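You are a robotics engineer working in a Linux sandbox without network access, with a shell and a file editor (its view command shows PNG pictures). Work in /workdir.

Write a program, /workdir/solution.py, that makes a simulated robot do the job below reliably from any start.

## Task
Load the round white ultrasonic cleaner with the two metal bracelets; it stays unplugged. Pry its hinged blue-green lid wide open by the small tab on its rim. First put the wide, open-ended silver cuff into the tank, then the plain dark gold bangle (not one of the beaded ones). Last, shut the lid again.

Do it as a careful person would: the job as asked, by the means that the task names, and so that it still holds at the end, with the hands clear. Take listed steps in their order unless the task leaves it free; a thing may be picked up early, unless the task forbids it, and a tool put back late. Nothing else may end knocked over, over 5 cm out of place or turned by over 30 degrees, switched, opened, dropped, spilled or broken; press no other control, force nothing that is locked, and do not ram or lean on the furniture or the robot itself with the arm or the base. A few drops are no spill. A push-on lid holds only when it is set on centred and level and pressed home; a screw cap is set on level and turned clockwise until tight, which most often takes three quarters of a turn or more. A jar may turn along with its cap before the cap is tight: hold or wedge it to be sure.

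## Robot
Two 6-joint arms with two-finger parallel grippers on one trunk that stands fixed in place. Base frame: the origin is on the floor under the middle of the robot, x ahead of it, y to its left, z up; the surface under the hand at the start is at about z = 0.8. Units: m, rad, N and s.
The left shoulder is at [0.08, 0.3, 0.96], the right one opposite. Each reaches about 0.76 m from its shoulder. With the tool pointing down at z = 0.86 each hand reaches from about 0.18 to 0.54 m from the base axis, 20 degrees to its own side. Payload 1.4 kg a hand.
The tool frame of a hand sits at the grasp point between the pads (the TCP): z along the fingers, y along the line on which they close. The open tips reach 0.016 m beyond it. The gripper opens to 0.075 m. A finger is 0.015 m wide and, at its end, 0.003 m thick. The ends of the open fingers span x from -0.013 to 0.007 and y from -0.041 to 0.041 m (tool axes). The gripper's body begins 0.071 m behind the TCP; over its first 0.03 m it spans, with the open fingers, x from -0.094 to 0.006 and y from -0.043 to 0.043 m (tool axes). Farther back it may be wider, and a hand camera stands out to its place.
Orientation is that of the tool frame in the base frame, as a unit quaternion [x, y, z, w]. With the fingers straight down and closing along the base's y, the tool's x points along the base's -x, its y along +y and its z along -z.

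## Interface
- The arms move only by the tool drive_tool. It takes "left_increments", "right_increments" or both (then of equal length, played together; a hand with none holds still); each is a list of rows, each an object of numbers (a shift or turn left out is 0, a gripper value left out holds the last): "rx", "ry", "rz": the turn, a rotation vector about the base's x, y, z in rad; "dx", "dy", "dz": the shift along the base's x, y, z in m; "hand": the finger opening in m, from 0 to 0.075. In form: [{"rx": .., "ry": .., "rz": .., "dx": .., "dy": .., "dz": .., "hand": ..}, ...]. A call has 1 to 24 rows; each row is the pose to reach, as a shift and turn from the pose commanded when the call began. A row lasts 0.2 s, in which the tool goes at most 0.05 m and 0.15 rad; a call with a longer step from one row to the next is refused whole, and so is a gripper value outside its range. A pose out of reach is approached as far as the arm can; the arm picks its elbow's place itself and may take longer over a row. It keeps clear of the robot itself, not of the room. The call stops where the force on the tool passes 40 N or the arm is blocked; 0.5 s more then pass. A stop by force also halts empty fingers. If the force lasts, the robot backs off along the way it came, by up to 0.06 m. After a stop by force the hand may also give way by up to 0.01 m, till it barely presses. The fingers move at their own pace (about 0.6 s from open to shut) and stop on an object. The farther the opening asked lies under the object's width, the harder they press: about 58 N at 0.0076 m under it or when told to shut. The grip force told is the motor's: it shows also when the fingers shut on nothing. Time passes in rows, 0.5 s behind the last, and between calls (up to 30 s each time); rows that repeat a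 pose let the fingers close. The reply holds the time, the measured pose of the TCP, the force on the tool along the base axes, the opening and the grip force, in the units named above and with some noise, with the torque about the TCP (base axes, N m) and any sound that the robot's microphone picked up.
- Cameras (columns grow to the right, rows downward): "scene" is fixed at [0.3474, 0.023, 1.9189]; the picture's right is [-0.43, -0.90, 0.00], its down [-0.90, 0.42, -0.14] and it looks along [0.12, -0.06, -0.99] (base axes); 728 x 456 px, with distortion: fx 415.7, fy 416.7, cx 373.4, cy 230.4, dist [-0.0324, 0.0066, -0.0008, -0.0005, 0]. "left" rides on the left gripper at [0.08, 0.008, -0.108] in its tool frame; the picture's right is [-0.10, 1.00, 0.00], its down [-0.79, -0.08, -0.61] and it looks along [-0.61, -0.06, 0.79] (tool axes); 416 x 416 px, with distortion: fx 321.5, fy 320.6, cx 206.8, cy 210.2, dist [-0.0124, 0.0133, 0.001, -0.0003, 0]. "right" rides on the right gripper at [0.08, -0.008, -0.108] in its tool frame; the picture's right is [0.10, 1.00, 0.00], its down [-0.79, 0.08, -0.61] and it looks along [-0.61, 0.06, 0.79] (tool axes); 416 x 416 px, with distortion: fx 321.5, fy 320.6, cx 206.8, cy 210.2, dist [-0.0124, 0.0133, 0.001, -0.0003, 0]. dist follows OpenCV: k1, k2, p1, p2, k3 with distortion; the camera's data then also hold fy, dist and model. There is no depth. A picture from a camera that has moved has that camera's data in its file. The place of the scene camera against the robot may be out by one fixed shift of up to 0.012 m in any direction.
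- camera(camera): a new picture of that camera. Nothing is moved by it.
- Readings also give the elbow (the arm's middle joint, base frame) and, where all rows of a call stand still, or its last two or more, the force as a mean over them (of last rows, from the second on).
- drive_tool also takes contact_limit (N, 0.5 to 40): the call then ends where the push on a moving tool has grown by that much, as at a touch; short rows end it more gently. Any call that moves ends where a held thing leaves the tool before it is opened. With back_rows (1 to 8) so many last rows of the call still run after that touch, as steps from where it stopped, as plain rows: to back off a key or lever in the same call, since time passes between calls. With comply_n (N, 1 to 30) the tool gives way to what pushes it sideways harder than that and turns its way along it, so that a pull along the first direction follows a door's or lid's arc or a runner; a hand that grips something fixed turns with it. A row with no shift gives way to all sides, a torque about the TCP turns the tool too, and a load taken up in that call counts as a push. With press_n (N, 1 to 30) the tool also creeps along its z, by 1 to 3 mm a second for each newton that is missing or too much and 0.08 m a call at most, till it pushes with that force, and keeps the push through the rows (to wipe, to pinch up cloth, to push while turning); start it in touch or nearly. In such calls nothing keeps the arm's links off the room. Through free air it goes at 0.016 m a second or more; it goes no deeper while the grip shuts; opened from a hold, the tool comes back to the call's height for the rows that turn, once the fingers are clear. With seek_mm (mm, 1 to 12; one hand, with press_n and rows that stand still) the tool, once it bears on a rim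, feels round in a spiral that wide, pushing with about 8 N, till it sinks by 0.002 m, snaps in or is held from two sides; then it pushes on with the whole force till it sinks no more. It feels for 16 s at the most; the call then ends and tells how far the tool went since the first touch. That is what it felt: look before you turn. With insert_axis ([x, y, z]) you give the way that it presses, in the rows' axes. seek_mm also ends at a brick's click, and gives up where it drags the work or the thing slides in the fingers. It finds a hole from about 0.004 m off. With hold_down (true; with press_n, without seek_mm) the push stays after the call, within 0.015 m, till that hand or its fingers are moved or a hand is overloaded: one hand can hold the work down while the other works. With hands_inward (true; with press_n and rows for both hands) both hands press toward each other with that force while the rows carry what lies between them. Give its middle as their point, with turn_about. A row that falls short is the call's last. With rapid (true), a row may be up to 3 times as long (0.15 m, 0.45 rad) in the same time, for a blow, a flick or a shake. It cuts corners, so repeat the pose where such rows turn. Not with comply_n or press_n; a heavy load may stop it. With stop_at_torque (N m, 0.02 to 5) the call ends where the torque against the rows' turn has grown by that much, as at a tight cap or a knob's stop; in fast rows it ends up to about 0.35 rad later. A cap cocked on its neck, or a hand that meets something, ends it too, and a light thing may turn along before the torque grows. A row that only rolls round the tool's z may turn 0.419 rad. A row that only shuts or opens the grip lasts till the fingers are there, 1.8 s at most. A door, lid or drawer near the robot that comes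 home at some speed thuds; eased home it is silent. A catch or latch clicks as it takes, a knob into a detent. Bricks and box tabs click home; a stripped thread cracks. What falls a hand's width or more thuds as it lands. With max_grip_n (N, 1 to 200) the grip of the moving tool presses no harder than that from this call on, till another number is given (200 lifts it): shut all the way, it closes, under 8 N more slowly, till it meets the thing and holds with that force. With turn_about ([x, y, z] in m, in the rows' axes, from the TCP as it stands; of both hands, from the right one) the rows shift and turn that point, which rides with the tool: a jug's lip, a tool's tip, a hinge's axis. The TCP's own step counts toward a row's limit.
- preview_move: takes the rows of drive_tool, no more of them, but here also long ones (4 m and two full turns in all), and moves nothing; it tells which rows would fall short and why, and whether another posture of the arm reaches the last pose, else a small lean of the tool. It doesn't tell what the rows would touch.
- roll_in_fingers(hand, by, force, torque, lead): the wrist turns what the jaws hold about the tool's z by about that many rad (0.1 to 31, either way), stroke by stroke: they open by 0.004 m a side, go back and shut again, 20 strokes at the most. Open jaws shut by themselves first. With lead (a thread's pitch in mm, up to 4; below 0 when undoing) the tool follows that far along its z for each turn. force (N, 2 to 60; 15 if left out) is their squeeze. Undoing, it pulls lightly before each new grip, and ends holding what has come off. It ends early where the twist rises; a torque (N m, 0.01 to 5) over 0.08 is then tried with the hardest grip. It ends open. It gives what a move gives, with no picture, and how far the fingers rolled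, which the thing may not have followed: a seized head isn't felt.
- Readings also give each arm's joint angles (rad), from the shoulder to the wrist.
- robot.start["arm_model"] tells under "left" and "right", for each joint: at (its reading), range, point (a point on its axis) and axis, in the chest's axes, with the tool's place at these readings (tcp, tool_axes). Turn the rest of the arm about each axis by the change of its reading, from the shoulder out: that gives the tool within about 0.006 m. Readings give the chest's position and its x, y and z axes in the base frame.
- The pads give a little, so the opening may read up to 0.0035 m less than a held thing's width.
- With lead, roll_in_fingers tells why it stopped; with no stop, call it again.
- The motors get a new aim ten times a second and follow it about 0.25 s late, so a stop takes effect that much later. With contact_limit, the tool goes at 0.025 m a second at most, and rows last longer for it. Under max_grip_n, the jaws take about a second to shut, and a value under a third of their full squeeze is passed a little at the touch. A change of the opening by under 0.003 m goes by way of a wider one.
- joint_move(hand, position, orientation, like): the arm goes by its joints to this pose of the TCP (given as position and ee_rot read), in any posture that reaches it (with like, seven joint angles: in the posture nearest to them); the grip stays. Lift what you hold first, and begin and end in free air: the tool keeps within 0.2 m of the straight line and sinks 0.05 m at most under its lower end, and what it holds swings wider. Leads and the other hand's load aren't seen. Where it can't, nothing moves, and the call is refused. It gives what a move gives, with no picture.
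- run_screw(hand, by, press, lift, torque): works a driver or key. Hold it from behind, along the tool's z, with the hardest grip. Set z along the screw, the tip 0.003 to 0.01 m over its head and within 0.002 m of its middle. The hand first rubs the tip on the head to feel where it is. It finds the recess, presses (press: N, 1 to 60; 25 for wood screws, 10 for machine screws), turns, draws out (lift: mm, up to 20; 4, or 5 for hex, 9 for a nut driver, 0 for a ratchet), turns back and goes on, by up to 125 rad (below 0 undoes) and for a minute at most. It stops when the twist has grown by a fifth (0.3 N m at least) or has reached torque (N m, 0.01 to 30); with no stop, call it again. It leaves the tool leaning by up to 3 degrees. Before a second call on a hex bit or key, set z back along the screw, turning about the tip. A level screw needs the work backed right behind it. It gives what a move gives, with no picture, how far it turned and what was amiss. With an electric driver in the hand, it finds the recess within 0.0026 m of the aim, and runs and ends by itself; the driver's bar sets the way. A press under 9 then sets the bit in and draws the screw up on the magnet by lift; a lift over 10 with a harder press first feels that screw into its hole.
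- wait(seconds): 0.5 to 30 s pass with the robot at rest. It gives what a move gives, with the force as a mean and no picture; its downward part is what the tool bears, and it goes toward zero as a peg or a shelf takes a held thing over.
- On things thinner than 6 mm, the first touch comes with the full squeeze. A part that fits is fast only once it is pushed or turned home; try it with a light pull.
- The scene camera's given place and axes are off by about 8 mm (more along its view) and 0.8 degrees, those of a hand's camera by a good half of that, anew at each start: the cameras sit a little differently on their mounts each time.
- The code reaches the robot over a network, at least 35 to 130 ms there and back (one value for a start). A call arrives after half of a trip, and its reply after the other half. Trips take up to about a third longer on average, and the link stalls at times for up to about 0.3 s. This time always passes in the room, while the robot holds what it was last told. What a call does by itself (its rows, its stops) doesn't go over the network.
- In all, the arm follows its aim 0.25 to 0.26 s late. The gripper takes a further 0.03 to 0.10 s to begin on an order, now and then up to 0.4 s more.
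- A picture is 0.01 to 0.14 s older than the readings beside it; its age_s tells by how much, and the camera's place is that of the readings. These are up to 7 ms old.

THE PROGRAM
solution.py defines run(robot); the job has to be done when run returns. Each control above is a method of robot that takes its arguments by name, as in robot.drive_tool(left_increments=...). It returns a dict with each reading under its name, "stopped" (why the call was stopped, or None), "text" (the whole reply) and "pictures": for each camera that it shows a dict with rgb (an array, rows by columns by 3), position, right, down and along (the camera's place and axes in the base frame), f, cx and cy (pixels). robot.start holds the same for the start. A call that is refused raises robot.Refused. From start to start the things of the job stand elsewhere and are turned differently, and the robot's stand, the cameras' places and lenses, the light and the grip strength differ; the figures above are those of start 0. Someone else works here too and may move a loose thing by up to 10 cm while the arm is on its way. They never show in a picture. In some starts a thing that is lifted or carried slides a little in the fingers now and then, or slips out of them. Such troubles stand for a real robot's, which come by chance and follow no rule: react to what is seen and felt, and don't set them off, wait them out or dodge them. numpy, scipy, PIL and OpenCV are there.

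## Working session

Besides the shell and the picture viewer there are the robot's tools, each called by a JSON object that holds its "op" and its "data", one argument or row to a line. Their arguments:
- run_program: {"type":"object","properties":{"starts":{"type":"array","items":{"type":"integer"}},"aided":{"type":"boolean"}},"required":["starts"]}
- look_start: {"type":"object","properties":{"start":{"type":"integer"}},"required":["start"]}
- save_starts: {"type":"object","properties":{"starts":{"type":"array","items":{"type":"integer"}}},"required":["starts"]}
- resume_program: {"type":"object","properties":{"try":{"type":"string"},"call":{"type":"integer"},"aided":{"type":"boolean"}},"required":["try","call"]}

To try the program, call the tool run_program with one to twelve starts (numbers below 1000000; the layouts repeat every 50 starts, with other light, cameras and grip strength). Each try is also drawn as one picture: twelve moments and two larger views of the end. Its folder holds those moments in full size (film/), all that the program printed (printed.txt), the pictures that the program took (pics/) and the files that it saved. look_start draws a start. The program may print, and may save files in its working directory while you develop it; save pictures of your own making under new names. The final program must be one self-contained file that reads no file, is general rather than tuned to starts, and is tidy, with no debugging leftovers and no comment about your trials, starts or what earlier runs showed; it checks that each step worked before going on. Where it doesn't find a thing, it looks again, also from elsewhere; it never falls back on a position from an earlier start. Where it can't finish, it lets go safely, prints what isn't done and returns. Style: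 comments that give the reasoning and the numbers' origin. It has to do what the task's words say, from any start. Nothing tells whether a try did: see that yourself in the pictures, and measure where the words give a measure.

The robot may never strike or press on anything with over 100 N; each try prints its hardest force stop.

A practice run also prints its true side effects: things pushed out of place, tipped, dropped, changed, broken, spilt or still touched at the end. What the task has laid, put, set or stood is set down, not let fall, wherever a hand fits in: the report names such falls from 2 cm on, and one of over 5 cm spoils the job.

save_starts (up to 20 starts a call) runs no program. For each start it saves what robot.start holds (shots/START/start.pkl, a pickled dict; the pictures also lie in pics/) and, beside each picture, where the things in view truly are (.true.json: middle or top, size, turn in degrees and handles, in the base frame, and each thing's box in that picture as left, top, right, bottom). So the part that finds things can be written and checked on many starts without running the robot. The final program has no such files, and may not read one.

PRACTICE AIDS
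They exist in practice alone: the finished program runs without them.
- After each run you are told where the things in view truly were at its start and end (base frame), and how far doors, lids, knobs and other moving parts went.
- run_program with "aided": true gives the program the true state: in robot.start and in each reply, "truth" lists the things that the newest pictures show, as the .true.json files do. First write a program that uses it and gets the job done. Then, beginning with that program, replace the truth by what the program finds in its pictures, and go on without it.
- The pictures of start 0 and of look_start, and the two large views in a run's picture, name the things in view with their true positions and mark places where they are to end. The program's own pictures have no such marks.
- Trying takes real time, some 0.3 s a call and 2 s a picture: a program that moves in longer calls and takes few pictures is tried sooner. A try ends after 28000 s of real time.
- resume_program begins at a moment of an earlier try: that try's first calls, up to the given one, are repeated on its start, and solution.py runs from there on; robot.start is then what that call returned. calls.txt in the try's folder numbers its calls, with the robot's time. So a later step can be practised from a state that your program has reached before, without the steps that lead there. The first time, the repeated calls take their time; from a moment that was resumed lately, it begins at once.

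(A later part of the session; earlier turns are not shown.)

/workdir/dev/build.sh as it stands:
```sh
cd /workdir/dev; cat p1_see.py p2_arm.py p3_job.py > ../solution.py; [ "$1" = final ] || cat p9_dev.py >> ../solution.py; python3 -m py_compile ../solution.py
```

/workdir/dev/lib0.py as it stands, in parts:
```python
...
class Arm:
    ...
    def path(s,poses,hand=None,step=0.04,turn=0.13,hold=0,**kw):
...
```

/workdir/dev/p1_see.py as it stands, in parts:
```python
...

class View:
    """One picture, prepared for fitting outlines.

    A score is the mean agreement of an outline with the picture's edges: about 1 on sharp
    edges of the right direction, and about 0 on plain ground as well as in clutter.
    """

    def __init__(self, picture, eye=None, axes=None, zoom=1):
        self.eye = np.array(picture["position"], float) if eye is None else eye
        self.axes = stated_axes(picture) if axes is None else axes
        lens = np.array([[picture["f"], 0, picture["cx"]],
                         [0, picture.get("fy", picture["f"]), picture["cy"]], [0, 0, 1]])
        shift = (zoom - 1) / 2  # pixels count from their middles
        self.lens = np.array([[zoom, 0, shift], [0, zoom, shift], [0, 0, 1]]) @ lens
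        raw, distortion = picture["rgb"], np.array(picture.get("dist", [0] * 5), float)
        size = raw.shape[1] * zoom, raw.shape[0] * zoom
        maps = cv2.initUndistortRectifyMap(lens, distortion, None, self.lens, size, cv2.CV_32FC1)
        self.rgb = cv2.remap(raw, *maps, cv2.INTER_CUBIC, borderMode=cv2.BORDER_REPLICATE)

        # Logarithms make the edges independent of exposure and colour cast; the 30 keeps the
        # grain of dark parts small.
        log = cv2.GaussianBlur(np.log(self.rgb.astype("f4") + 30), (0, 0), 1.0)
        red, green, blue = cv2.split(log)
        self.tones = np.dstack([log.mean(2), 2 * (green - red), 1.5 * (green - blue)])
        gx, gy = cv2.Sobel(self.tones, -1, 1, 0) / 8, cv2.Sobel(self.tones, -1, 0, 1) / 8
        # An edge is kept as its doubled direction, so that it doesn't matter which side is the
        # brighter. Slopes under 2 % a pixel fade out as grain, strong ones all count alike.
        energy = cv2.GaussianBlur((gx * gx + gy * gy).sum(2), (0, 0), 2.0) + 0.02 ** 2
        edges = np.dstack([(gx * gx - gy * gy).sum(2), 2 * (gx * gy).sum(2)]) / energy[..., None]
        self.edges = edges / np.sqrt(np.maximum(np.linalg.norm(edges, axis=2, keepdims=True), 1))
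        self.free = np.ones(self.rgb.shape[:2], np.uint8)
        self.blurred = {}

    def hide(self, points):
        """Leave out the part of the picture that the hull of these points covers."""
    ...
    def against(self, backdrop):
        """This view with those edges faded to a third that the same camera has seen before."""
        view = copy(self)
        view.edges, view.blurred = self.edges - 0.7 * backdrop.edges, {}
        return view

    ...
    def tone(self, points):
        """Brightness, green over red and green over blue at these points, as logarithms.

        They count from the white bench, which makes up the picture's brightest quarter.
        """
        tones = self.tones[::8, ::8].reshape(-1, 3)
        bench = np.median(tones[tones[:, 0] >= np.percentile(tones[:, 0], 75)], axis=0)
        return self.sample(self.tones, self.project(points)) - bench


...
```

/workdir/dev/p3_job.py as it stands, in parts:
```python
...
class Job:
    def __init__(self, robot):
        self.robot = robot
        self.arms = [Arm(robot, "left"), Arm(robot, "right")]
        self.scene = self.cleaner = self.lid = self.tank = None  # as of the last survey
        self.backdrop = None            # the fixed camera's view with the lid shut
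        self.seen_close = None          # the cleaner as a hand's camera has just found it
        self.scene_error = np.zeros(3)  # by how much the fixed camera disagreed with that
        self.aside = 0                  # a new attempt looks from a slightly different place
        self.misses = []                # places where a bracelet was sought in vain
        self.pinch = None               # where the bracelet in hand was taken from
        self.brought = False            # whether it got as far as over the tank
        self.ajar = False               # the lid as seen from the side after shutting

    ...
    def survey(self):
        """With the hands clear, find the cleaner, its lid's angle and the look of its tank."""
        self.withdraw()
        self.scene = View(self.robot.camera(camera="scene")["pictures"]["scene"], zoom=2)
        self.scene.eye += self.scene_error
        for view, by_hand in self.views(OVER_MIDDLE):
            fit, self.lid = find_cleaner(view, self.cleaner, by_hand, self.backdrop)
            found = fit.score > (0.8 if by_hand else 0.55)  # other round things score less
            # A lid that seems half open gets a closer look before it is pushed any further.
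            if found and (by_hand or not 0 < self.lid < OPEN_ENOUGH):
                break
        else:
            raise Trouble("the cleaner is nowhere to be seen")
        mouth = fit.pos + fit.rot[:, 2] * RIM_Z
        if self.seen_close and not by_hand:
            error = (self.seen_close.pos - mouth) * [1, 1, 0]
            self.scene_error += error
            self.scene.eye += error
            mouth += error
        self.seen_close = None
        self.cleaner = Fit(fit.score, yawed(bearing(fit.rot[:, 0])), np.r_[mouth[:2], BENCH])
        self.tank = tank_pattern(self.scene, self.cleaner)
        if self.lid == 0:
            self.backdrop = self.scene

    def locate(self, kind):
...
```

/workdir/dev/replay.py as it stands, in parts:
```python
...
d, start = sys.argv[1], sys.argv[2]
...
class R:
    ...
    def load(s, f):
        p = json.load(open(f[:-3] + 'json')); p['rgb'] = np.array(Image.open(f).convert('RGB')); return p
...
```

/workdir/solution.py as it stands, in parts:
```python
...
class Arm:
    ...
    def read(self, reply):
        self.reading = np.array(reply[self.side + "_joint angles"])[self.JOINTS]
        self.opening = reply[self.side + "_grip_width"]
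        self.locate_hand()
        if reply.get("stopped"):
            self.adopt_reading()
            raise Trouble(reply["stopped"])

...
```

View /tmp/m.png

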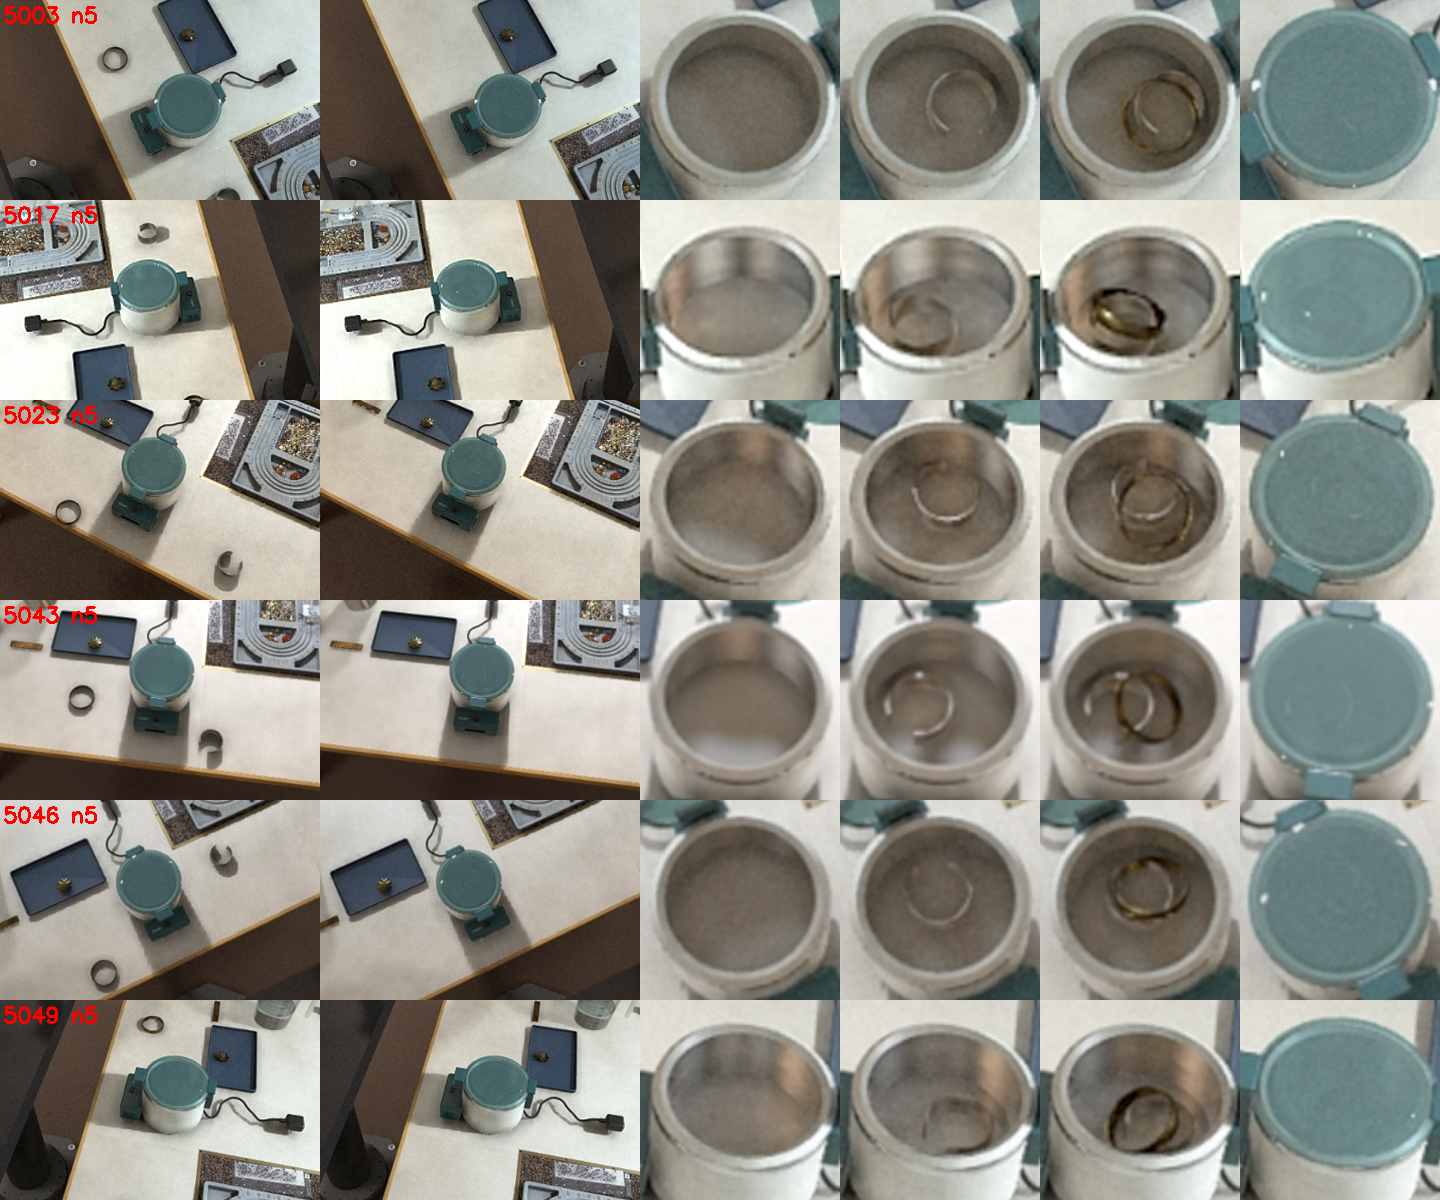

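```bash
cd /workdir/dev; python3 - <<'E'
s = open('p1_see.py').read()
a = s.index("        self.rgb = cv2.remap(raw, *maps")
b = s.index("        self.blurred = {}\n\n    def hide")
s = s[:a] + """        self.rgb = cv2.remap(raw, *maps, cv2.INTER_CUBIC, borderMode=cv2.BORDER_REPLICATE)
        self.tones = tone_map(self.rgb)
        self.edges = edge_map(self.tones)
        self.free = np.ones(self.rgb.shape[:2], np.uint8)
""" + s[b:]
old = """class View:
"""
new = '''def tone_map(rgb):
    """Brightness, green over red and green over blue for each pixel.

    Logarithms make their edges independent of exposure and colour cast; the 30 keeps the grain
    of dark parts small.
    """
    log = cv2.GaussianBlur(np.log(np.arange(256, dtype="f4") + 30)[rgb], (0, 0), 1.0)
    return cv2.transform(log, np.array([[1 / 3, 1 / 3, 1 / 3], [-2, 2, 0], [0, 1.5, -1.5]]))


def edge_map(tones):
    """Each pixel's edge as its doubled direction, so that either side may be the brighter."""
    xx, yy, xy = np.zeros((3,) + tones.shape[:2], "f4")
    for tone in tones.transpose(2, 0, 1):
        gx, gy = cv2.Sobel(tone, -1, 1, 0) / 8, cv2.Sobel(tone, -1, 0, 1) / 8
        xx += gx * gx
        yy += gy * gy
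        xy += gx * gy
    edges = np.dstack([xx - yy, 2 * xy])
    # Slopes under 2 % a pixel fade out as grain, strong ones all count alike.
    edges /= cv2.GaussianBlur(xx + yy, (0, 0), 2.0)[..., None] + 0.02 ** 2
    edges /= np.sqrt(np.maximum(np.hypot(edges[..., :1], edges[..., 1:]), 1))
    return edges


class View:
'''
assert s.count(old) == 1
s = s.replace(old, new)
s = s.replace("self.edges - 0.7 * backdrop.edges, {}", "self.edges - 0.7 * backdrop, {}")
old = '''        """Brightness, green over red and green over blue at these points, as logarithms.

        They count from the white bench, which makes up the picture's brightest quarter.
        """
'''
assert old in s
s = s.replace(old, '''        """The tones at these points, counted from the white bench: the brightest quarter."""
''')
open('p1_see.py', 'w').write(s)
s = open('p3_job.py').read()
for o, n in (("self.backdrop = self.scene\n", "self.backdrop = self.scene.edges\n"), ("# the fixed camera's view with the lid shut", "# the edges that the fixed camera saw with the lid shut")):
    assert s.count(o) == 1
    s = s.replace(o, n)
open('p3_job.py', 'w').write(s)
E
sh build.sh final; python3 replay.py /workdir/runs/046_start5040 5040; python3 /tmp/unused.py; awk 'length>100' ../solution.py; grep -n backdrop ../solution.py
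python3 - <<'E'
import sys, glob, json, numpy as np
sys.path[:0] = ['/workdir', '/tmp']
import solution as A, sol_before as B
from PIL import Image
worst = 0, 0
for f in sorted(glob.glob('/workdir/runs/046_start5017/pics/*.png')):
    p = json.load(open(f[:-3] + 'json')); p['rgb'] = np.array(Image.open(f).convert('RGB'))
    z = 2 if 'scene' in f else 1
    a, b = A.View(p, zoom=z), B.View(p, zoom=z)
    worst = np.maximum(worst, (abs(a.tones - b.tones).max(), abs(a.edges - b.edges).max()))
print('largest difference of tones, edges', worst, a.tones.dtype, a.edges.dtype)
import pickle
st = pickle.load(open('/workdir/shots/5040/start.pkl', 'rb')); print({k: (v['rgb'].dtype, v['rgb'].shape) for k, v in st['pictures'].items()})
E
```

```text
cs/004_scene.png cpu 0.9 s peak 106 MB
cs/009_right.png cpu 1.4 s peak 165 MB
cs/015_right.png cpu 2.5 s peak 165 MB
cs/025_scene.png cpu 3.0 s peak 165 MB
unused ['run', '__init__', '_']
undefined []
attr unused []
290:    def against(self, backdrop):
293:        view.edges, view.blurred = self.edges - 0.7 * backdrop, {}
701:def find_cleaner(view, known, by_hand, backdrop):
705:    fresh = view.against(backdrop) if backdrop and not by_hand else view
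938:        self.backdrop = None            # the edges that the fixed camera saw with the lid shut
998:            fit, self.lid = find_cleaner(view, self.cleaner, by_hand, self.backdrop)
1015:            self.backdrop = self.scene.edges
largest difference of tones, edges [9.53674316e-07 5.69224358e-05] float32 float32
{'scene': (dtype('uint8'), (456, 728, 3)), 'right': (dtype('uint8'), (416, 416, 3)), 'left': (dtype('uint8'), (416, 416, 3))}Traceback (most recent call last):
  File "/workdir/dev/replay.py", line 31, in <module>
    job.survey(); job.open_lid(); job.load(S.CUFF); job.load(S.BANGLE); job.shut_lid()
                  ~~~~~~~~~~~~^^
  File "/workdir/solution.py", line 1065, in open_lid
    self.persist(lambda: self.swing_lid(WIDE_OPEN - 4 if self.lid else WIDE_OPEN),
    ~~~~~~~~~~~~^^^^^^^^^^^^^^^^^^^^^^^^^^^^^^^^^^^^^^^^^^^^^^^^^^^^^^^^^^^^^^^^^^
                 lambda: self.lid >= OPEN_ENOUGH)
                 ^^^^^^^^^^^^^^^^^^^^^^^^^^^^^^^^
  File "/workdir/solution.py", line 963, in persist
    self.survey()
    ~~~~~~~~~~~^^
  File "/workdir/solution.py", line 998, in survey
    fit, self.lid = find_cleaner(view, self.cleaner, by_hand, self.backdrop)
                    ~~~~~~~~~~~~^^^^^^^^^^^^^^^^^^^^^^^^^^^^^^^^^^^^^^^^^^^^
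  File "/workdir/solution.py", line 705, in find_cleaner
    fresh = view.against(backdrop) if backdrop and not by_hand else view
                                      ^^^^^^^^
ValueError: The truth value of an array with more than one element is ambiguous. Use a.any() or a.all()
```

```bash
cd /workdir/dev; python3 - <<'E'
import glob
for o, n in (("view.against(backdrop) if backdrop and not by_hand else view", "view if by_hand or backdrop is None else view.against(backdrop)"),
             ('np.log(np.arange(256, dtype="f4") + 30)[rgb]', 'np.log(rgb.astype("f4") + 30)')):
    hits = 0
    for f in ('p1_see.py', 'p2_arm.py', 'p3_job.py'):
        s = open(f).read(); hits += s.count(o); open(f, 'w').write(s.replace(o, n))
    assert hits == 1
E
sh build.sh final; python3 replay.py /workdir/runs/046_start5040 5040; python3 /tmp/unused.py; awk 'length>100' ../solution.py
(for i in $(seq 1 400); do free -m | awk '/Mem/{printf "%s ", $3}'; ps -eo rss --sort=-rss | sed -n 2p; sleep 1; done > /tmp/mem.log 2>&1 &) 
```

```text
cs/004_scene.png cpu 0.8 s peak 106 MB
cs/009_right.png cpu 1.4 s peak 168 MB
cs/015_right.png cpu 2.5 s peak 168 MB
cs/025_scene.png cpu 2.9 s peak 168 MB
cs/029_right.png cpu 4.0 s peak 229 MB
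cs/035_right.png cpu 4.9 s peak 229 MB
Looking again: the silver cuff is not where it was seen.
cs/038_scene.png cpu 5.8 s peak 229 MB
cs/042_right.png cpu 6.8 s peak 240 MB
cs/045_right.png cpu 7.7 s peak 240 MB
went on past the last saved picture
end: cpu 8.5 s peak 240 MB [array([ 0.2 ,  0.5 ,  0.97, 55.  ,  0.  ,  0.  ]), array([ 0.4503, -0.2943,  0.8378,  5.0499, 30.    ,  0.    ])] [array([0., 0., 0., 0., 0., 0.]), array([ 0.     , -0.00171, -0.0007 , -0.07037, -0.0029 , -0.02778])]
unused ['run', '__init__', '_']
undefined []
attr unused []
```

{"op": "run_program", "data": {
  "starts": [5040,6001,6006,6010,6015,6019,6025,6030,6035,6038,6040,6045],
  "aided": false
}}

```text
start 5040: the program ran to its end; ended at 165 s after 89 calls; force stops 0; side effects: none; picture: runs/048_start5040/film.png
truly, at the start (base frame, m): cleaner lid middle [0.509, -0.05, 0.916], turned to -0.0 degrees (shut 0.0, open 100.0); silver cuff middle [0.49, -0.2, 0.812], turned 92.0 degrees; gold bangle middle [0.509, 0.112, 0.806], turned 13.0 degrees; plain brass bar middle [0.595, 0.33, 0.803], turned -90.0 degrees; cleaner start key middle [0.409, -0.05, 0.854], slid to -0.0 (shut 0.0, open 0.002); ultrasonic cleaner middle [0.493, -0.05, 0.855], turned -90.0 degrees; flower brooch middle [0.622, 0.145, 0.81], turned -90.0 degrees; head pin middle [0.689, -0.35, 0.814], turned 100.0 degrees; sponge middle [0.64, 0.47, 0.816]; repair tray middle [0.65, 0.15, 0.807], turned -90.0 degrees; flower glass bead middle [0.694, -0.346, 0.808], turned 18.0 degrees; foil glass bead middle [0.697, -0.332, 0.809], turned -98.0 degrees; flat oval glass bead middle [0.705, -0.375, 0.807], turned -38.0 degrees; bronze coin bead middle [0.714, -0.335, 0.806], turned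 -115.0 degrees; small heart bead middle [0.717, -0.349, 0.809], turned -20.0 degrees; faceted crystal bead middle [0.721, -0.379, 0.809], turned -100.0 degrees
truly, at the end (base frame, m): cleaner lid middle [0.509, -0.05, 0.916], turned to -0.0 degrees (shut 0.0, open 100.0); silver cuff middle [0.517, -0.037, 0.867], turned 113.0 degrees; cleaner tank top [0.51, -0.05, 0.855], turned -90.0 degrees; gold bangle middle [0.518, -0.052, 0.878], turned 5.0 degrees
truly, parts that move: cleaner lid turns from 0 (shut) to 100 (open) degrees: -0 at the start, -0 to 97.2 on the way, -0 at the end; cleaner start key slides from 0 (shut) to 2 (open) mm: -0 at the start, -0 to -0 on the way, -0 at the end
Both bracelets are in the tank and the lid is shut.

start 6001: the program ran to its end; ended at 165 s after 85 calls; force stops 0; side effects: none; picture: runs/048_start6001/film.png
truly, at the start (base frame, m): cleaner lid middle [0.509, 0.0, 0.916], turned to -0.0 degrees (shut 0.0, open 100.0); silver cuff middle [0.473, -0.258, 0.812], turned -49.0 degrees; gold bangle middle [0.463, 0.187, 0.806], turned -13.0 degrees; plain brass bar middle [0.595, 0.38, 0.803], turned -90.0 degrees; flower brooch middle [0.622, 0.195, 0.81], turned -90.0 degrees; repair tray middle [0.65, 0.2, 0.807], turned -90.0 degrees; cleaner start key middle [0.409, 0.0, 0.854], slid to -0.0 (shut 0.0, open 0.002); flower glass bead middle [0.694, -0.296, 0.808], turned 18.0 degrees; foil glass bead middle [0.697, -0.282, 0.809], turned -98.0 degrees; ultrasonic cleaner middle [0.493, 0.0, 0.855], turned -90.0 degrees; flat oval glass bead middle [0.705, -0.325, 0.807], turned -38.0 degrees; heart bead middle [0.706, -0.269, 0.806], turned -82.0 degrees; bronze coin bead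 middle [0.714, -0.285, 0.806], turned -115.0 degrees; small heart bead middle [0.717, -0.299, 0.809], turned -20.0 degrees; faceted crystal bead middle [0.721, -0.329, 0.809], turned -100.0 degrees; spiral bead middle [0.726, -0.287, 0.806], turned -90.0 degrees
truly, at the end (base frame, m): cleaner lid middle [0.509, 0.0, 0.916], turned to -0.0 degrees (shut 0.0, open 100.0)
truly, parts that move: cleaner lid turns from 0 (shut) to 100 (open) degrees: -0 at the start, -0 to 96 on the way, -0 at the end; cleaner start key slides from 0 (shut) to 2 (open) mm: -0 at the start, -0 to -0 on the way, -0 at the end
Both bracelets are in the tank and the lid is shut.

start 6006: the program ran to its end; ended at 185 s after 89 calls; force stops 0; side effects: none; picture: runs/048_start6006/film.png
truly, at the start (base frame, m): cleaner lid middle [0.609, 0.0, 0.916], turned to -0.0 degrees (shut 0.0, open 100.0); silver cuff middle [0.495, -0.266, 0.812], turned 14.0 degrees; gold bangle middle [0.633, 0.187, 0.806], turned -175.0 degrees; flower brooch middle [0.722, 0.195, 0.81], turned -90.0 degrees; ultrasonic cleaner middle [0.593, 0.0, 0.855], turned -90.0 degrees; repair tray middle [0.75, 0.2, 0.807], turned -90.0 degrees; flower glass bead middle [0.794, -0.296, 0.808], turned 18.0 degrees; foil glass bead middle [0.797, -0.282, 0.809], turned -98.0 degrees; flat oval glass bead middle [0.805, -0.325, 0.807], turned -38.0 degrees; heart bead middle [0.806, -0.269, 0.806], turned -82.0 degrees; bronze coin bead middle [0.814, -0.285, 0.806], turned -115.0 degrees; small heart bead middle [0.817, -0.299, 0.809], turned -20.0 degrees; faceted crystal bead middle [0.821, -0.329, 0.809], turned -100.0 degrees; spiral bead middle [0.826, -0.287, 0.806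], turned -90.0 degrees
truly, at the end (base frame, m): cleaner lid middle [0.609, 0.0, 0.916], turned to -0.0 degrees (shut 0.0, open 100.0); silver cuff middle [0.614, 0.015, 0.867], turned 47.0 degrees; gold bangle middle [0.615, -0.006, 0.878], turned 170.0 degrees
truly, parts that move: cleaner lid turns from 0 (shut) to 100 (open) degrees: -0 at the start, -0 to 94.5 on the way, -0 at the end; cleaner start key slides from 0 (shut) to 2 (open) mm: -0 at the start, -0 to -0 on the way, -0 at the end
Both bracelets are in the tank and the lid is shut.

start 6010: the program ran to its end; ended at 179 s after 93 calls; force stops 0; side effects: none; picture: runs/048_start6010/film.png
truly, at the start (base frame, m): cleaner lid middle [0.509, 0.05, 0.916], turned to -0.0 degrees (shut 0.0, open 100.0); silver cuff middle [0.504, -0.204, 0.812], turned 153.0 degrees; gold bangle middle [0.395, 0.319, 0.806], turned -19.0 degrees; flower brooch middle [0.622, 0.245, 0.81], turned -90.0 degrees; plain brass bar middle [0.595, 0.43, 0.803], turned -90.0 degrees; cleaner start key middle [0.409, 0.05, 0.854], slid to -0.0 (shut 0.0, open 0.002); repair tray middle [0.65, 0.25, 0.807], turned -90.0 degrees; ultrasonic cleaner middle [0.493, 0.05, 0.855], turned -90.0 degrees; head pin middle [0.689, -0.25, 0.814], turned 100.0 degrees; flower glass bead middle [0.694, -0.246, 0.808], turned 18.0 degrees; foil glass bead middle [0.697, -0.232, 0.809], turned -98.0 degrees; flat oval glass bead middle [0.705, -0.275, 0.807], turned -38.0 degrees; heart bead middle [0.706, -0.219, 0.806], turned -82.0 degrees; bronze coin bead middle [0.714, -0.235, 0.806], turned -115.0 degrees; faceted crystal bead middle [0.721, -0.279, 0.809], turned -100.0 degrees; small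 heart bead middle [0.717, -0.249, 0.809], turned -20.0 degrees
truly, at the end (base frame, m): cleaner lid middle [0.509, 0.05, 0.916], turned to -0.0 degrees (shut 0.0, open 100.0); plain brass bar middle [0.595, 0.43, 0.803], turned -90.0 degrees
truly, parts that move: cleaner lid turns from 0 (shut) to 100 (open) degrees: -0 at the start, -0 to 96.1 on the way, -0 at the end; cleaner start key slides from 0 (shut) to 2 (open) mm: -0 at the start, -0 to -0 on the way, -0 at the end
Looking again: the gold bangle is not where it was seen.
Both bracelets are in the tank and the lid is shut.

start 6015: the program ran to its end; ended at 169 s after 85 calls; force stops 0; side effects: none; picture: runs/048_start6015/film.png
truly, at the start (base frame, m): cleaner lid middle [0.509, 0.0, 0.916], turned to -0.0 degrees (shut 0.0, open 100.0); silver cuff middle [0.447, -0.251, 0.812], turned -20.0 degrees; gold bangle middle [0.506, 0.168, 0.806], turned 90.0 degrees; plain brass bar middle [0.595, 0.38, 0.803], turned -90.0 degrees; flower brooch middle [0.622, 0.195, 0.81], turned -90.0 degrees; repair tray middle [0.65, 0.2, 0.807], turned -90.0 degrees; cleaner start key middle [0.409, 0.0, 0.854], slid to -0.0 (shut 0.0, open 0.002); flower glass bead middle [0.694, -0.296, 0.808], turned 18.0 degrees; foil glass bead middle [0.697, -0.282, 0.809], turned -98.0 degrees; ultrasonic cleaner middle [0.493, 0.0, 0.855], turned -90.0 degrees; flat oval glass bead middle [0.705, -0.325, 0.807], turned -38.0 degrees; heart bead middle [0.706, -0.269, 0.806], turned -82.0 degrees; bronze coin bead middle [0.714, -0.285, 0.806], turned -115.0 degrees; small heart bead middle [0.717, -0.299, 0.809], turned -20.0 degrees; faceted crystal bead middle [0.721, -0.329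, 0.809], turned -100.0 degrees; sponge middle [0.64, 0.52, 0.816]
truly, at the end (base frame, m): cleaner lid middle [0.509, 0.0, 0.916], turned to -0.0 degrees (shut 0.0, open 100.0)
truly, parts that move: cleaner lid turns from 0 (shut) to 100 (open) degrees: -0 at the start, -0 to 96.1 on the way, -0 at the end; cleaner start key slides from 0 (shut) to 2 (open) mm: -0 at the start, -0 to -0 on the way, -0 at the end
Both bracelets are in the tank and the lid is shut.

start 6019: the program ran to its end; ended at 193 s after 93 calls; force stops 0; side effects: none; picture: runs/048_start6019/film.png
truly, at the start (base frame, m): cleaner lid middle [0.609, -0.05, 0.916], turned to -0.0 degrees (shut 0.0, open 100.0); silver cuff middle [0.589, -0.196, 0.812], turned 4.0 degrees; gold bangle middle [0.622, 0.141, 0.806], turned -144.0 degrees; cleaner start key middle [0.509, -0.05, 0.854], slid to -0.0 (shut 0.0, open 0.002); plain brass bar middle [0.695, 0.33, 0.803], turned -90.0 degrees; ultrasonic cleaner middle [0.593, -0.05, 0.855], turned -90.0 degrees; flower brooch middle [0.722, 0.145, 0.81], turned -90.0 degrees; sponge middle [0.74, 0.47, 0.816]; repair tray middle [0.75, 0.15, 0.807], turned -90.0 degrees; flower glass bead middle [0.794, -0.346, 0.808], turned 18.0 degrees; foil glass bead middle [0.797, -0.332, 0.809], turned -98.0 degrees; heart bead middle [0.806, -0.319, 0.806], turned -82.0 degrees; flat oval glass bead middle [0.805, -0.375, 0.807], turned -38.0 degrees; bronze coin bead middle [0.814, -0.335, 0.806], turned -115.0 degrees; small heart bead middle [0.817, -0.349, 0.809], turned -20.0 degrees; faceted crystal bead middle [0.821, -0.379, 0.809], turned -100.0 degrees
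truly, at the end (base frame, m): cleaner lid middle [0.609, -0.05, 0.916], turned to -0.0 degrees (shut 0.0, open 100.0); silver cuff middle [0.617, -0.032, 0.867], turned 38.0 degrees; gold bangle middle [0.619, -0.059, 0.877], turned -165.0 degrees
truly, parts that move: cleaner lid turns from 0 (shut) to 100 (open) degrees: -0 at the start, -0 to 96.7 on the way, -0 at the end; cleaner start key slides from 0 (shut) to 2 (open) mm: -0 at the start, -0 to -0 on the way, -0 at the end; glue remover spray trigger turns from 0 (shut) to 20 (open) degrees: -0 at the start, -0 to -0 on the way, -0 at the end
Looking again: the gold bangle is not where it was seen.
Both bracelets are in the tank and the lid is shut.

start 6025: the program ran to its end; ended at 180 s after 89 calls; force stops 0; side effects: none; picture: runs/048_start6025/film.png
truly, at the start (base frame, m): cleaner lid middle [0.609, -0.05, 0.916], turned to -0.0 degrees (shut 0.0, open 100.0); silver cuff middle [0.581, -0.331, 0.812], turned -60.0 degrees; gold bangle middle [0.603, 0.146, 0.806], turned 37.0 degrees; cleaner start key middle [0.509, -0.05, 0.854], slid to -0.0 (shut 0.0, open 0.002); plain brass bar middle [0.695, 0.33, 0.803], turned -90.0 degrees; ultrasonic cleaner middle [0.593, -0.05, 0.855], turned -90.0 degrees; flower brooch middle [0.722, 0.145, 0.81], turned -90.0 degrees; sponge middle [0.74, 0.47, 0.816]; repair tray middle [0.75, 0.15, 0.807], turned -90.0 degrees; flower glass bead middle [0.794, -0.346, 0.808], turned 18.0 degrees; foil glass bead middle [0.797, -0.332, 0.809], turned -98.0 degrees; heart bead middle [0.806, -0.319, 0.806], turned -82.0 degrees; flat oval glass bead middle [0.805, -0.375, 0.807], turned -38.0 degrees; bronze coin bead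 middle [0.814, -0.335, 0.806], turned -115.0 degrees; faceted crystal bead middle [0.821, -0.379, 0.809], turned -100.0 degrees
truly, at the end (base frame, m): cleaner lid middle [0.609, -0.05, 0.916], turned to -0.0 degrees (shut 0.0, open 100.0); silver cuff middle [0.627, -0.058, 0.867], turned -36.0 degrees; gold bangle middle [0.621, -0.072, 0.873], turned 20.0 degrees
truly, parts that move: cleaner lid turns from 0 (shut) to 100 (open) degrees: -0 at the start, -0 to 94.3 on the way, -0 at the end; cleaner start key slides from 0 (shut) to 2 (open) mm: -0 at the start, -0 to -0 on the way, -0 at the end
Both bracelets are in the tank and the lid is shut.

start 6030: the program ran to its end; ended at 170 s after 89 calls; force stops 0; side effects: none; picture: runs/048_start6030/film.png
truly, at the start (base frame, m): cleaner lid middle [0.509, 0.0, 0.916], turned to -0.0 degrees (shut 0.0, open 100.0); silver cuff middle [0.456, -0.286, 0.812], turned -78.0 degrees; gold bangle middle [0.341, 0.245, 0.806], turned -28.0 degrees; plain brass bar middle [0.595, 0.38, 0.803], turned -90.0 degrees; flower brooch middle [0.622, 0.195, 0.81], turned -90.0 degrees; repair tray middle [0.65, 0.2, 0.807], turned -90.0 degrees; cleaner start key middle [0.409, 0.0, 0.854], slid to -0.0 (shut 0.0, open 0.002); ultrasonic cleaner middle [0.493, 0.0, 0.855], turned -90.0 degrees; flat oval glass bead middle [0.705, -0.325, 0.807], turned -38.0 degrees; bronze coin bead middle [0.714, -0.285, 0.806], turned -115.0 degrees; sponge middle [0.64, 0.52, 0.816]; faceted crystal bead middle [0.721, -0.329, 0.809], turned -100.0 degrees; packet of two rings middle [0.736, -0.411, 0.817], turned -138.0 degrees; water jug middle [0.77, 0.38, 0.872], turned 0.0 degrees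; bead board middle [0.77, -0.3, 0.808], turned -90.0 degrees; crystal slider bead middle [0.772, -0.283, 0.814], turned -136.0 degrees
truly, at the end (base frame, m): cleaner lid middle [0.509, 0.0, 0.916], turned to -0.0 degrees (shut 0.0, open 100.0)
truly, parts that move: cleaner lid turns from 0 (shut) to 100 (open) degrees: -0 at the start, -0 to 95 on the way, -0 at the end; cleaner start key slides from 0 (shut) to 2 (open) mm: -0 at the start, -0 to -0 on the way, -0 at the end
Both bracelets are in the tank and the lid is shut.

start 6035: the program ran to its end; ended at 178 s after 88 calls; force stops 0; side effects: none; picture: runs/048_start6035/film.png
truly, at the start (base frame, m): cleaner lid middle [0.609, 0.0, 0.916], turned to -0.0 degrees (shut 0.0, open 100.0); silver cuff middle [0.642, -0.218, 0.812], turned -74.0 degrees; gold bangle middle [0.573, 0.211, 0.806], turned 105.0 degrees; plain brass bar middle [0.695, 0.38, 0.803], turned -90.0 degrees; flower brooch middle [0.722, 0.195, 0.81], turned -90.0 degrees; ultrasonic cleaner middle [0.593, 0.0, 0.855], turned -90.0 degrees; repair tray middle [0.75, 0.2, 0.807], turned -90.0 degrees; flower glass bead middle [0.794, -0.296, 0.808], turned 18.0 degrees; foil glass bead middle [0.797, -0.282, 0.809], turned -98.0 degrees; sponge middle [0.74, 0.52, 0.816]; heart bead middle [0.806, -0.269, 0.806], turned -82.0 degrees; bronze coin bead middle [0.814, -0.285, 0.806], turned -115.0 degrees
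truly, at the end (base frame, m): cleaner lid middle [0.609, 0.0, 0.916], turned to -0.0 degrees (shut 0.0, open 100.0); silver cuff middle [0.633, -0.002, 0.867], turned -65.0 degrees; gold bangle middle [0.617, -0.011, 0.873], turned 89.0 degrees
truly, parts that move: cleaner lid turns from 0 (shut) to 100 (open) degrees: -0 at the start, -0 to 96.5 on the way, -0 at the end; cleaner start key slides from 0 (shut) to 2 (open) mm: -0 at the start, -0 to -0 on the way, -0 at the end
Both bracelets are in the tank and the lid is shut.

start 6038: the program ran to its end; ended at 172 s after 87 calls; force stops 0; side effects: none; picture: runs/048_start6038/film.png
truly, at the start (base frame, m): cleaner lid middle [0.559, 0.0, 0.916], turned to -0.0 degrees (shut 0.0, open 100.0); silver cuff middle [0.436, -0.145, 0.812], turned -57.0 degrees; gold bangle middle [0.553, 0.14, 0.806], turned -163.0 degrees; plain brass bar middle [0.645, 0.38, 0.803], turned -90.0 degrees; flower brooch middle [0.672, 0.195, 0.81], turned -90.0 degrees; cleaner start key middle [0.459, 0.0, 0.854], slid to -0.0 (shut 0.0, open 0.002); repair tray middle [0.7, 0.2, 0.807], turned -90.0 degrees; ultrasonic cleaner middle [0.543, 0.0, 0.855], turned -90.0 degrees; flower glass bead middle [0.744, -0.296, 0.808], turned 18.0 degrees; flat oval glass bead middle [0.755, -0.325, 0.807], turned -38.0 degrees; sponge middle [0.69, 0.52, 0.816]; bronze coin bead middle [0.764, -0.285, 0.806], turned -115.0 degrees; faceted crystal bead middle [0.771, -0.329, 0.809], turned -100.0 degrees; packet of two rings middle [0.786, -0.411, 0.817], turned -138.0 degrees; water jug middle [0.82, 0.38, 0.872], turned 0.0 degrees; bead board middle [0.82, -0.3, 0.808], turned -90.0 degrees
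truly, at the end (base frame, m): cleaner lid middle [0.559, 0.0, 0.916], turned to -0.0 degrees (shut 0.0, open 100.0); silver cuff middle [0.574, -0.001, 0.867], turned -54.0 degrees; cleaner tank top [0.56, 0.0, 0.855], turned -90.0 degrees; gold bangle middle [0.565, -0.01, 0.873], turned -173.0 degrees
truly, parts that move: cleaner lid turns from 0 (shut) to 100 (open) degrees: -0 at the start, -0 to 96 on the way, -0 at the end; cleaner start key slides from 0 (shut) to 2 (open) mm: -0 at the start, -0 to -0 on the way, -0 at the end
Both bracelets are in the tank and the lid is shut.

start 6040: the program ran to its end; ended at 170 s after 87 calls; force stops 0; side effects: none; picture: runs/048_start6040/film.png
truly, at the start (base frame, m): cleaner lid middle [0.509, -0.05, 0.916], turned to -0.0 degrees (shut 0.0, open 100.0); silver cuff middle [0.49, -0.2, 0.812], turned 92.0 degrees; gold bangle middle [0.509, 0.112, 0.806], turned 13.0 degrees; plain brass bar middle [0.595, 0.33, 0.803], turned -90.0 degrees; cleaner start key middle [0.409, -0.05, 0.854], slid to -0.0 (shut 0.0, open 0.002); ultrasonic cleaner middle [0.493, -0.05, 0.855], turned -90.0 degrees; flower brooch middle [0.622, 0.145, 0.81], turned -90.0 degrees; sponge middle [0.64, 0.47, 0.816]; repair tray middle [0.65, 0.15, 0.807], turned -90.0 degrees; flower glass bead middle [0.694, -0.346, 0.808], turned 18.0 degrees; foil glass bead middle [0.697, -0.332, 0.809], turned -98.0 degrees; heart bead middle [0.706, -0.319, 0.806], turned -82.0 degrees; flat oval glass bead middle [0.705, -0.375, 0.807], turned -38.0 degrees; bronze coin bead middle [0.714, -0.335, 0.806], turned -115.0 degrees; small heart bead middle [0.717, -0.349, 0.809], turned -20.0 degrees; faceted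 crystal bead middle [0.721, -0.379, 0.809], turned -100.0 degrees
truly, at the end (base frame, m): cleaner lid middle [0.509, -0.05, 0.916], turned to -0.0 degrees (shut 0.0, open 100.0); silver cuff middle [0.516, -0.035, 0.867], turned 120.0 degrees; cleaner tank top [0.51, -0.05, 0.855], turned -90.0 degrees; gold bangle middle [0.515, -0.053, 0.878], turned 2.0 degrees
truly, parts that move: cleaner lid turns from 0 (shut) to 100 (open) degrees: -0 at the start, -0 to 96.5 on the way, -0 at the end; cleaner start key slides from 0 (shut) to 2 (open) mm: -0 at the start, -0 to -0 on the way, -0 at the end
Both bracelets are in the tank and the lid is shut.

start 6045: the program ran to its end; ended at 164 s after 85 calls; force stops 0; side effects: none; picture: runs/048_start6045/film.png
truly, at the start (base frame, m): cleaner lid middle [0.559, -0.05, 0.916], turned to -0.0 degrees (shut 0.0, open 100.0); silver cuff middle [0.576, -0.293, 0.812], turned 53.0 degrees; gold bangle middle [0.394, 0.177, 0.806], turned 145.0 degrees; cleaner start key middle [0.459, -0.05, 0.854], slid to -0.0 (shut 0.0, open 0.002); plain brass bar middle [0.645, 0.33, 0.803], turned -90.0 degrees; ultrasonic cleaner middle [0.543, -0.05, 0.855], turned -90.0 degrees; flower brooch middle [0.672, 0.145, 0.81], turned -90.0 degrees; sponge middle [0.69, 0.47, 0.816]; repair tray middle [0.7, 0.15, 0.807], turned -90.0 degrees; flower glass bead middle [0.744, -0.346, 0.808], turned 18.0 degrees; foil glass bead middle [0.747, -0.332, 0.809], turned -98.0 degrees; flat oval glass bead middle [0.755, -0.375, 0.807], turned -38.0 degrees; bronze coin bead middle [0.764, -0.335, 0.806], turned -115.0 degrees; faceted crystal bead middle [0.771, -0.379, 0.809], turned -100.0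 degrees; water jug middle [0.82, 0.33, 0.872], turned 0.0 degrees; ultrasonic cleaner cord middle [0.721, -0.033, 0.818]
truly, at the end (base frame, m): cleaner lid middle [0.559, -0.05, 0.916], turned to -0.0 degrees (shut 0.0, open 100.0); silver cuff middle [0.566, -0.037, 0.867], turned 82.0 degrees; gold bangle middle [0.562, -0.055, 0.878], turned 134.0 degrees
truly, parts that move: cleaner lid turns from 0 (shut) to 100 (open) degrees: -0 at the start, -0 to 95.2 on the way, -0 at the end; cleaner start key slides from 0 (shut) to 2 (open) mm: -0 at the start, -0 to -0 on the way, -0 at the end
Both bracelets are in the tank and the lid is shut.
```

View /tmp/m.png

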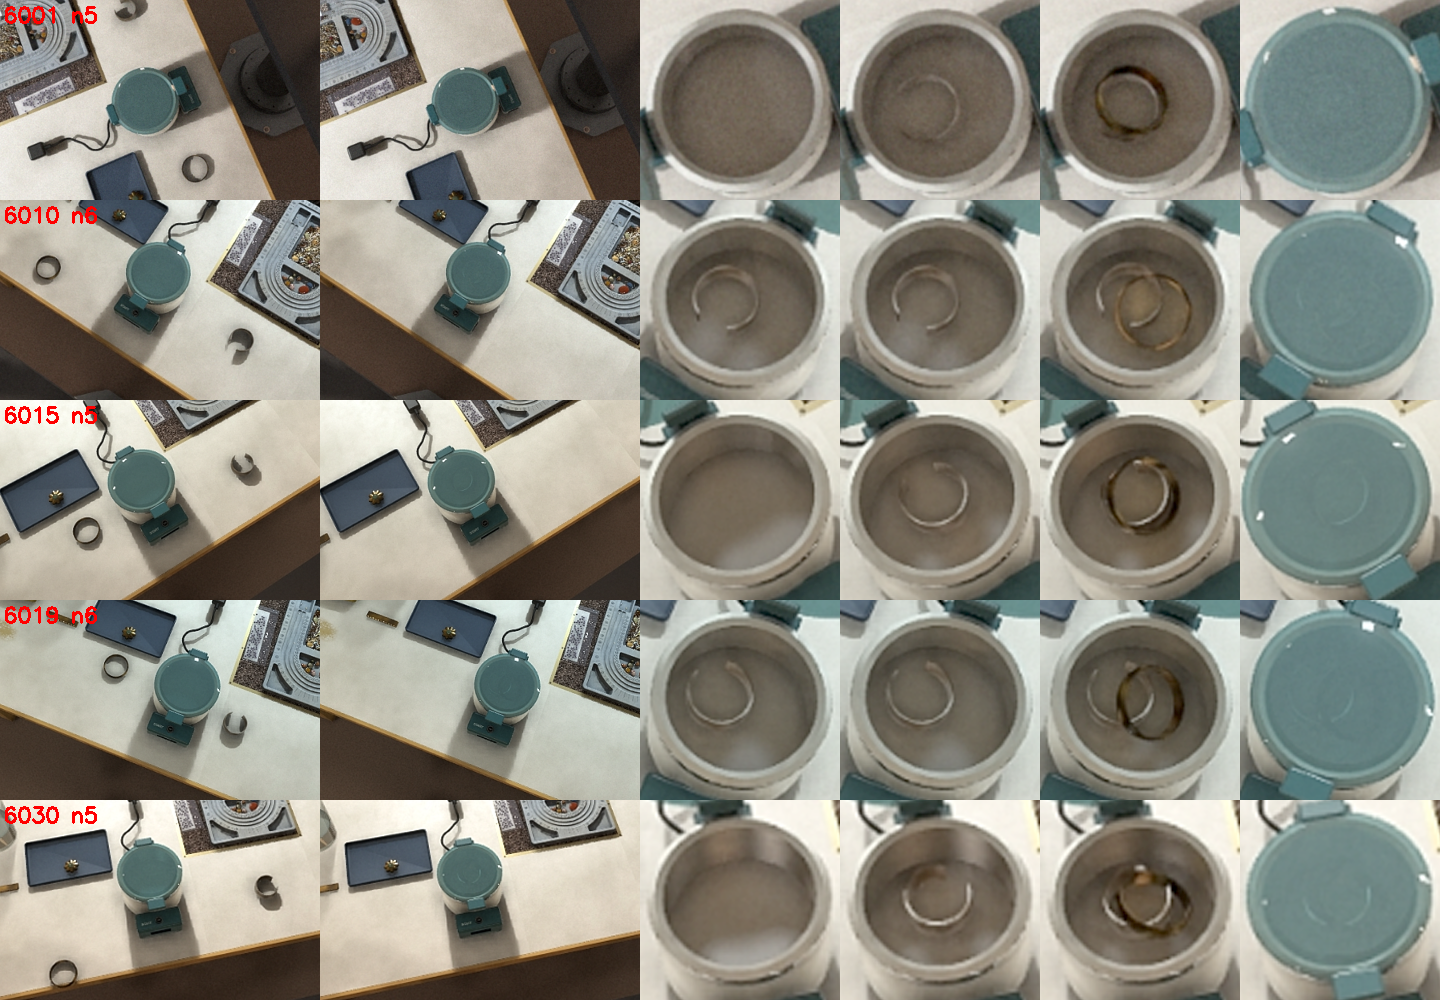

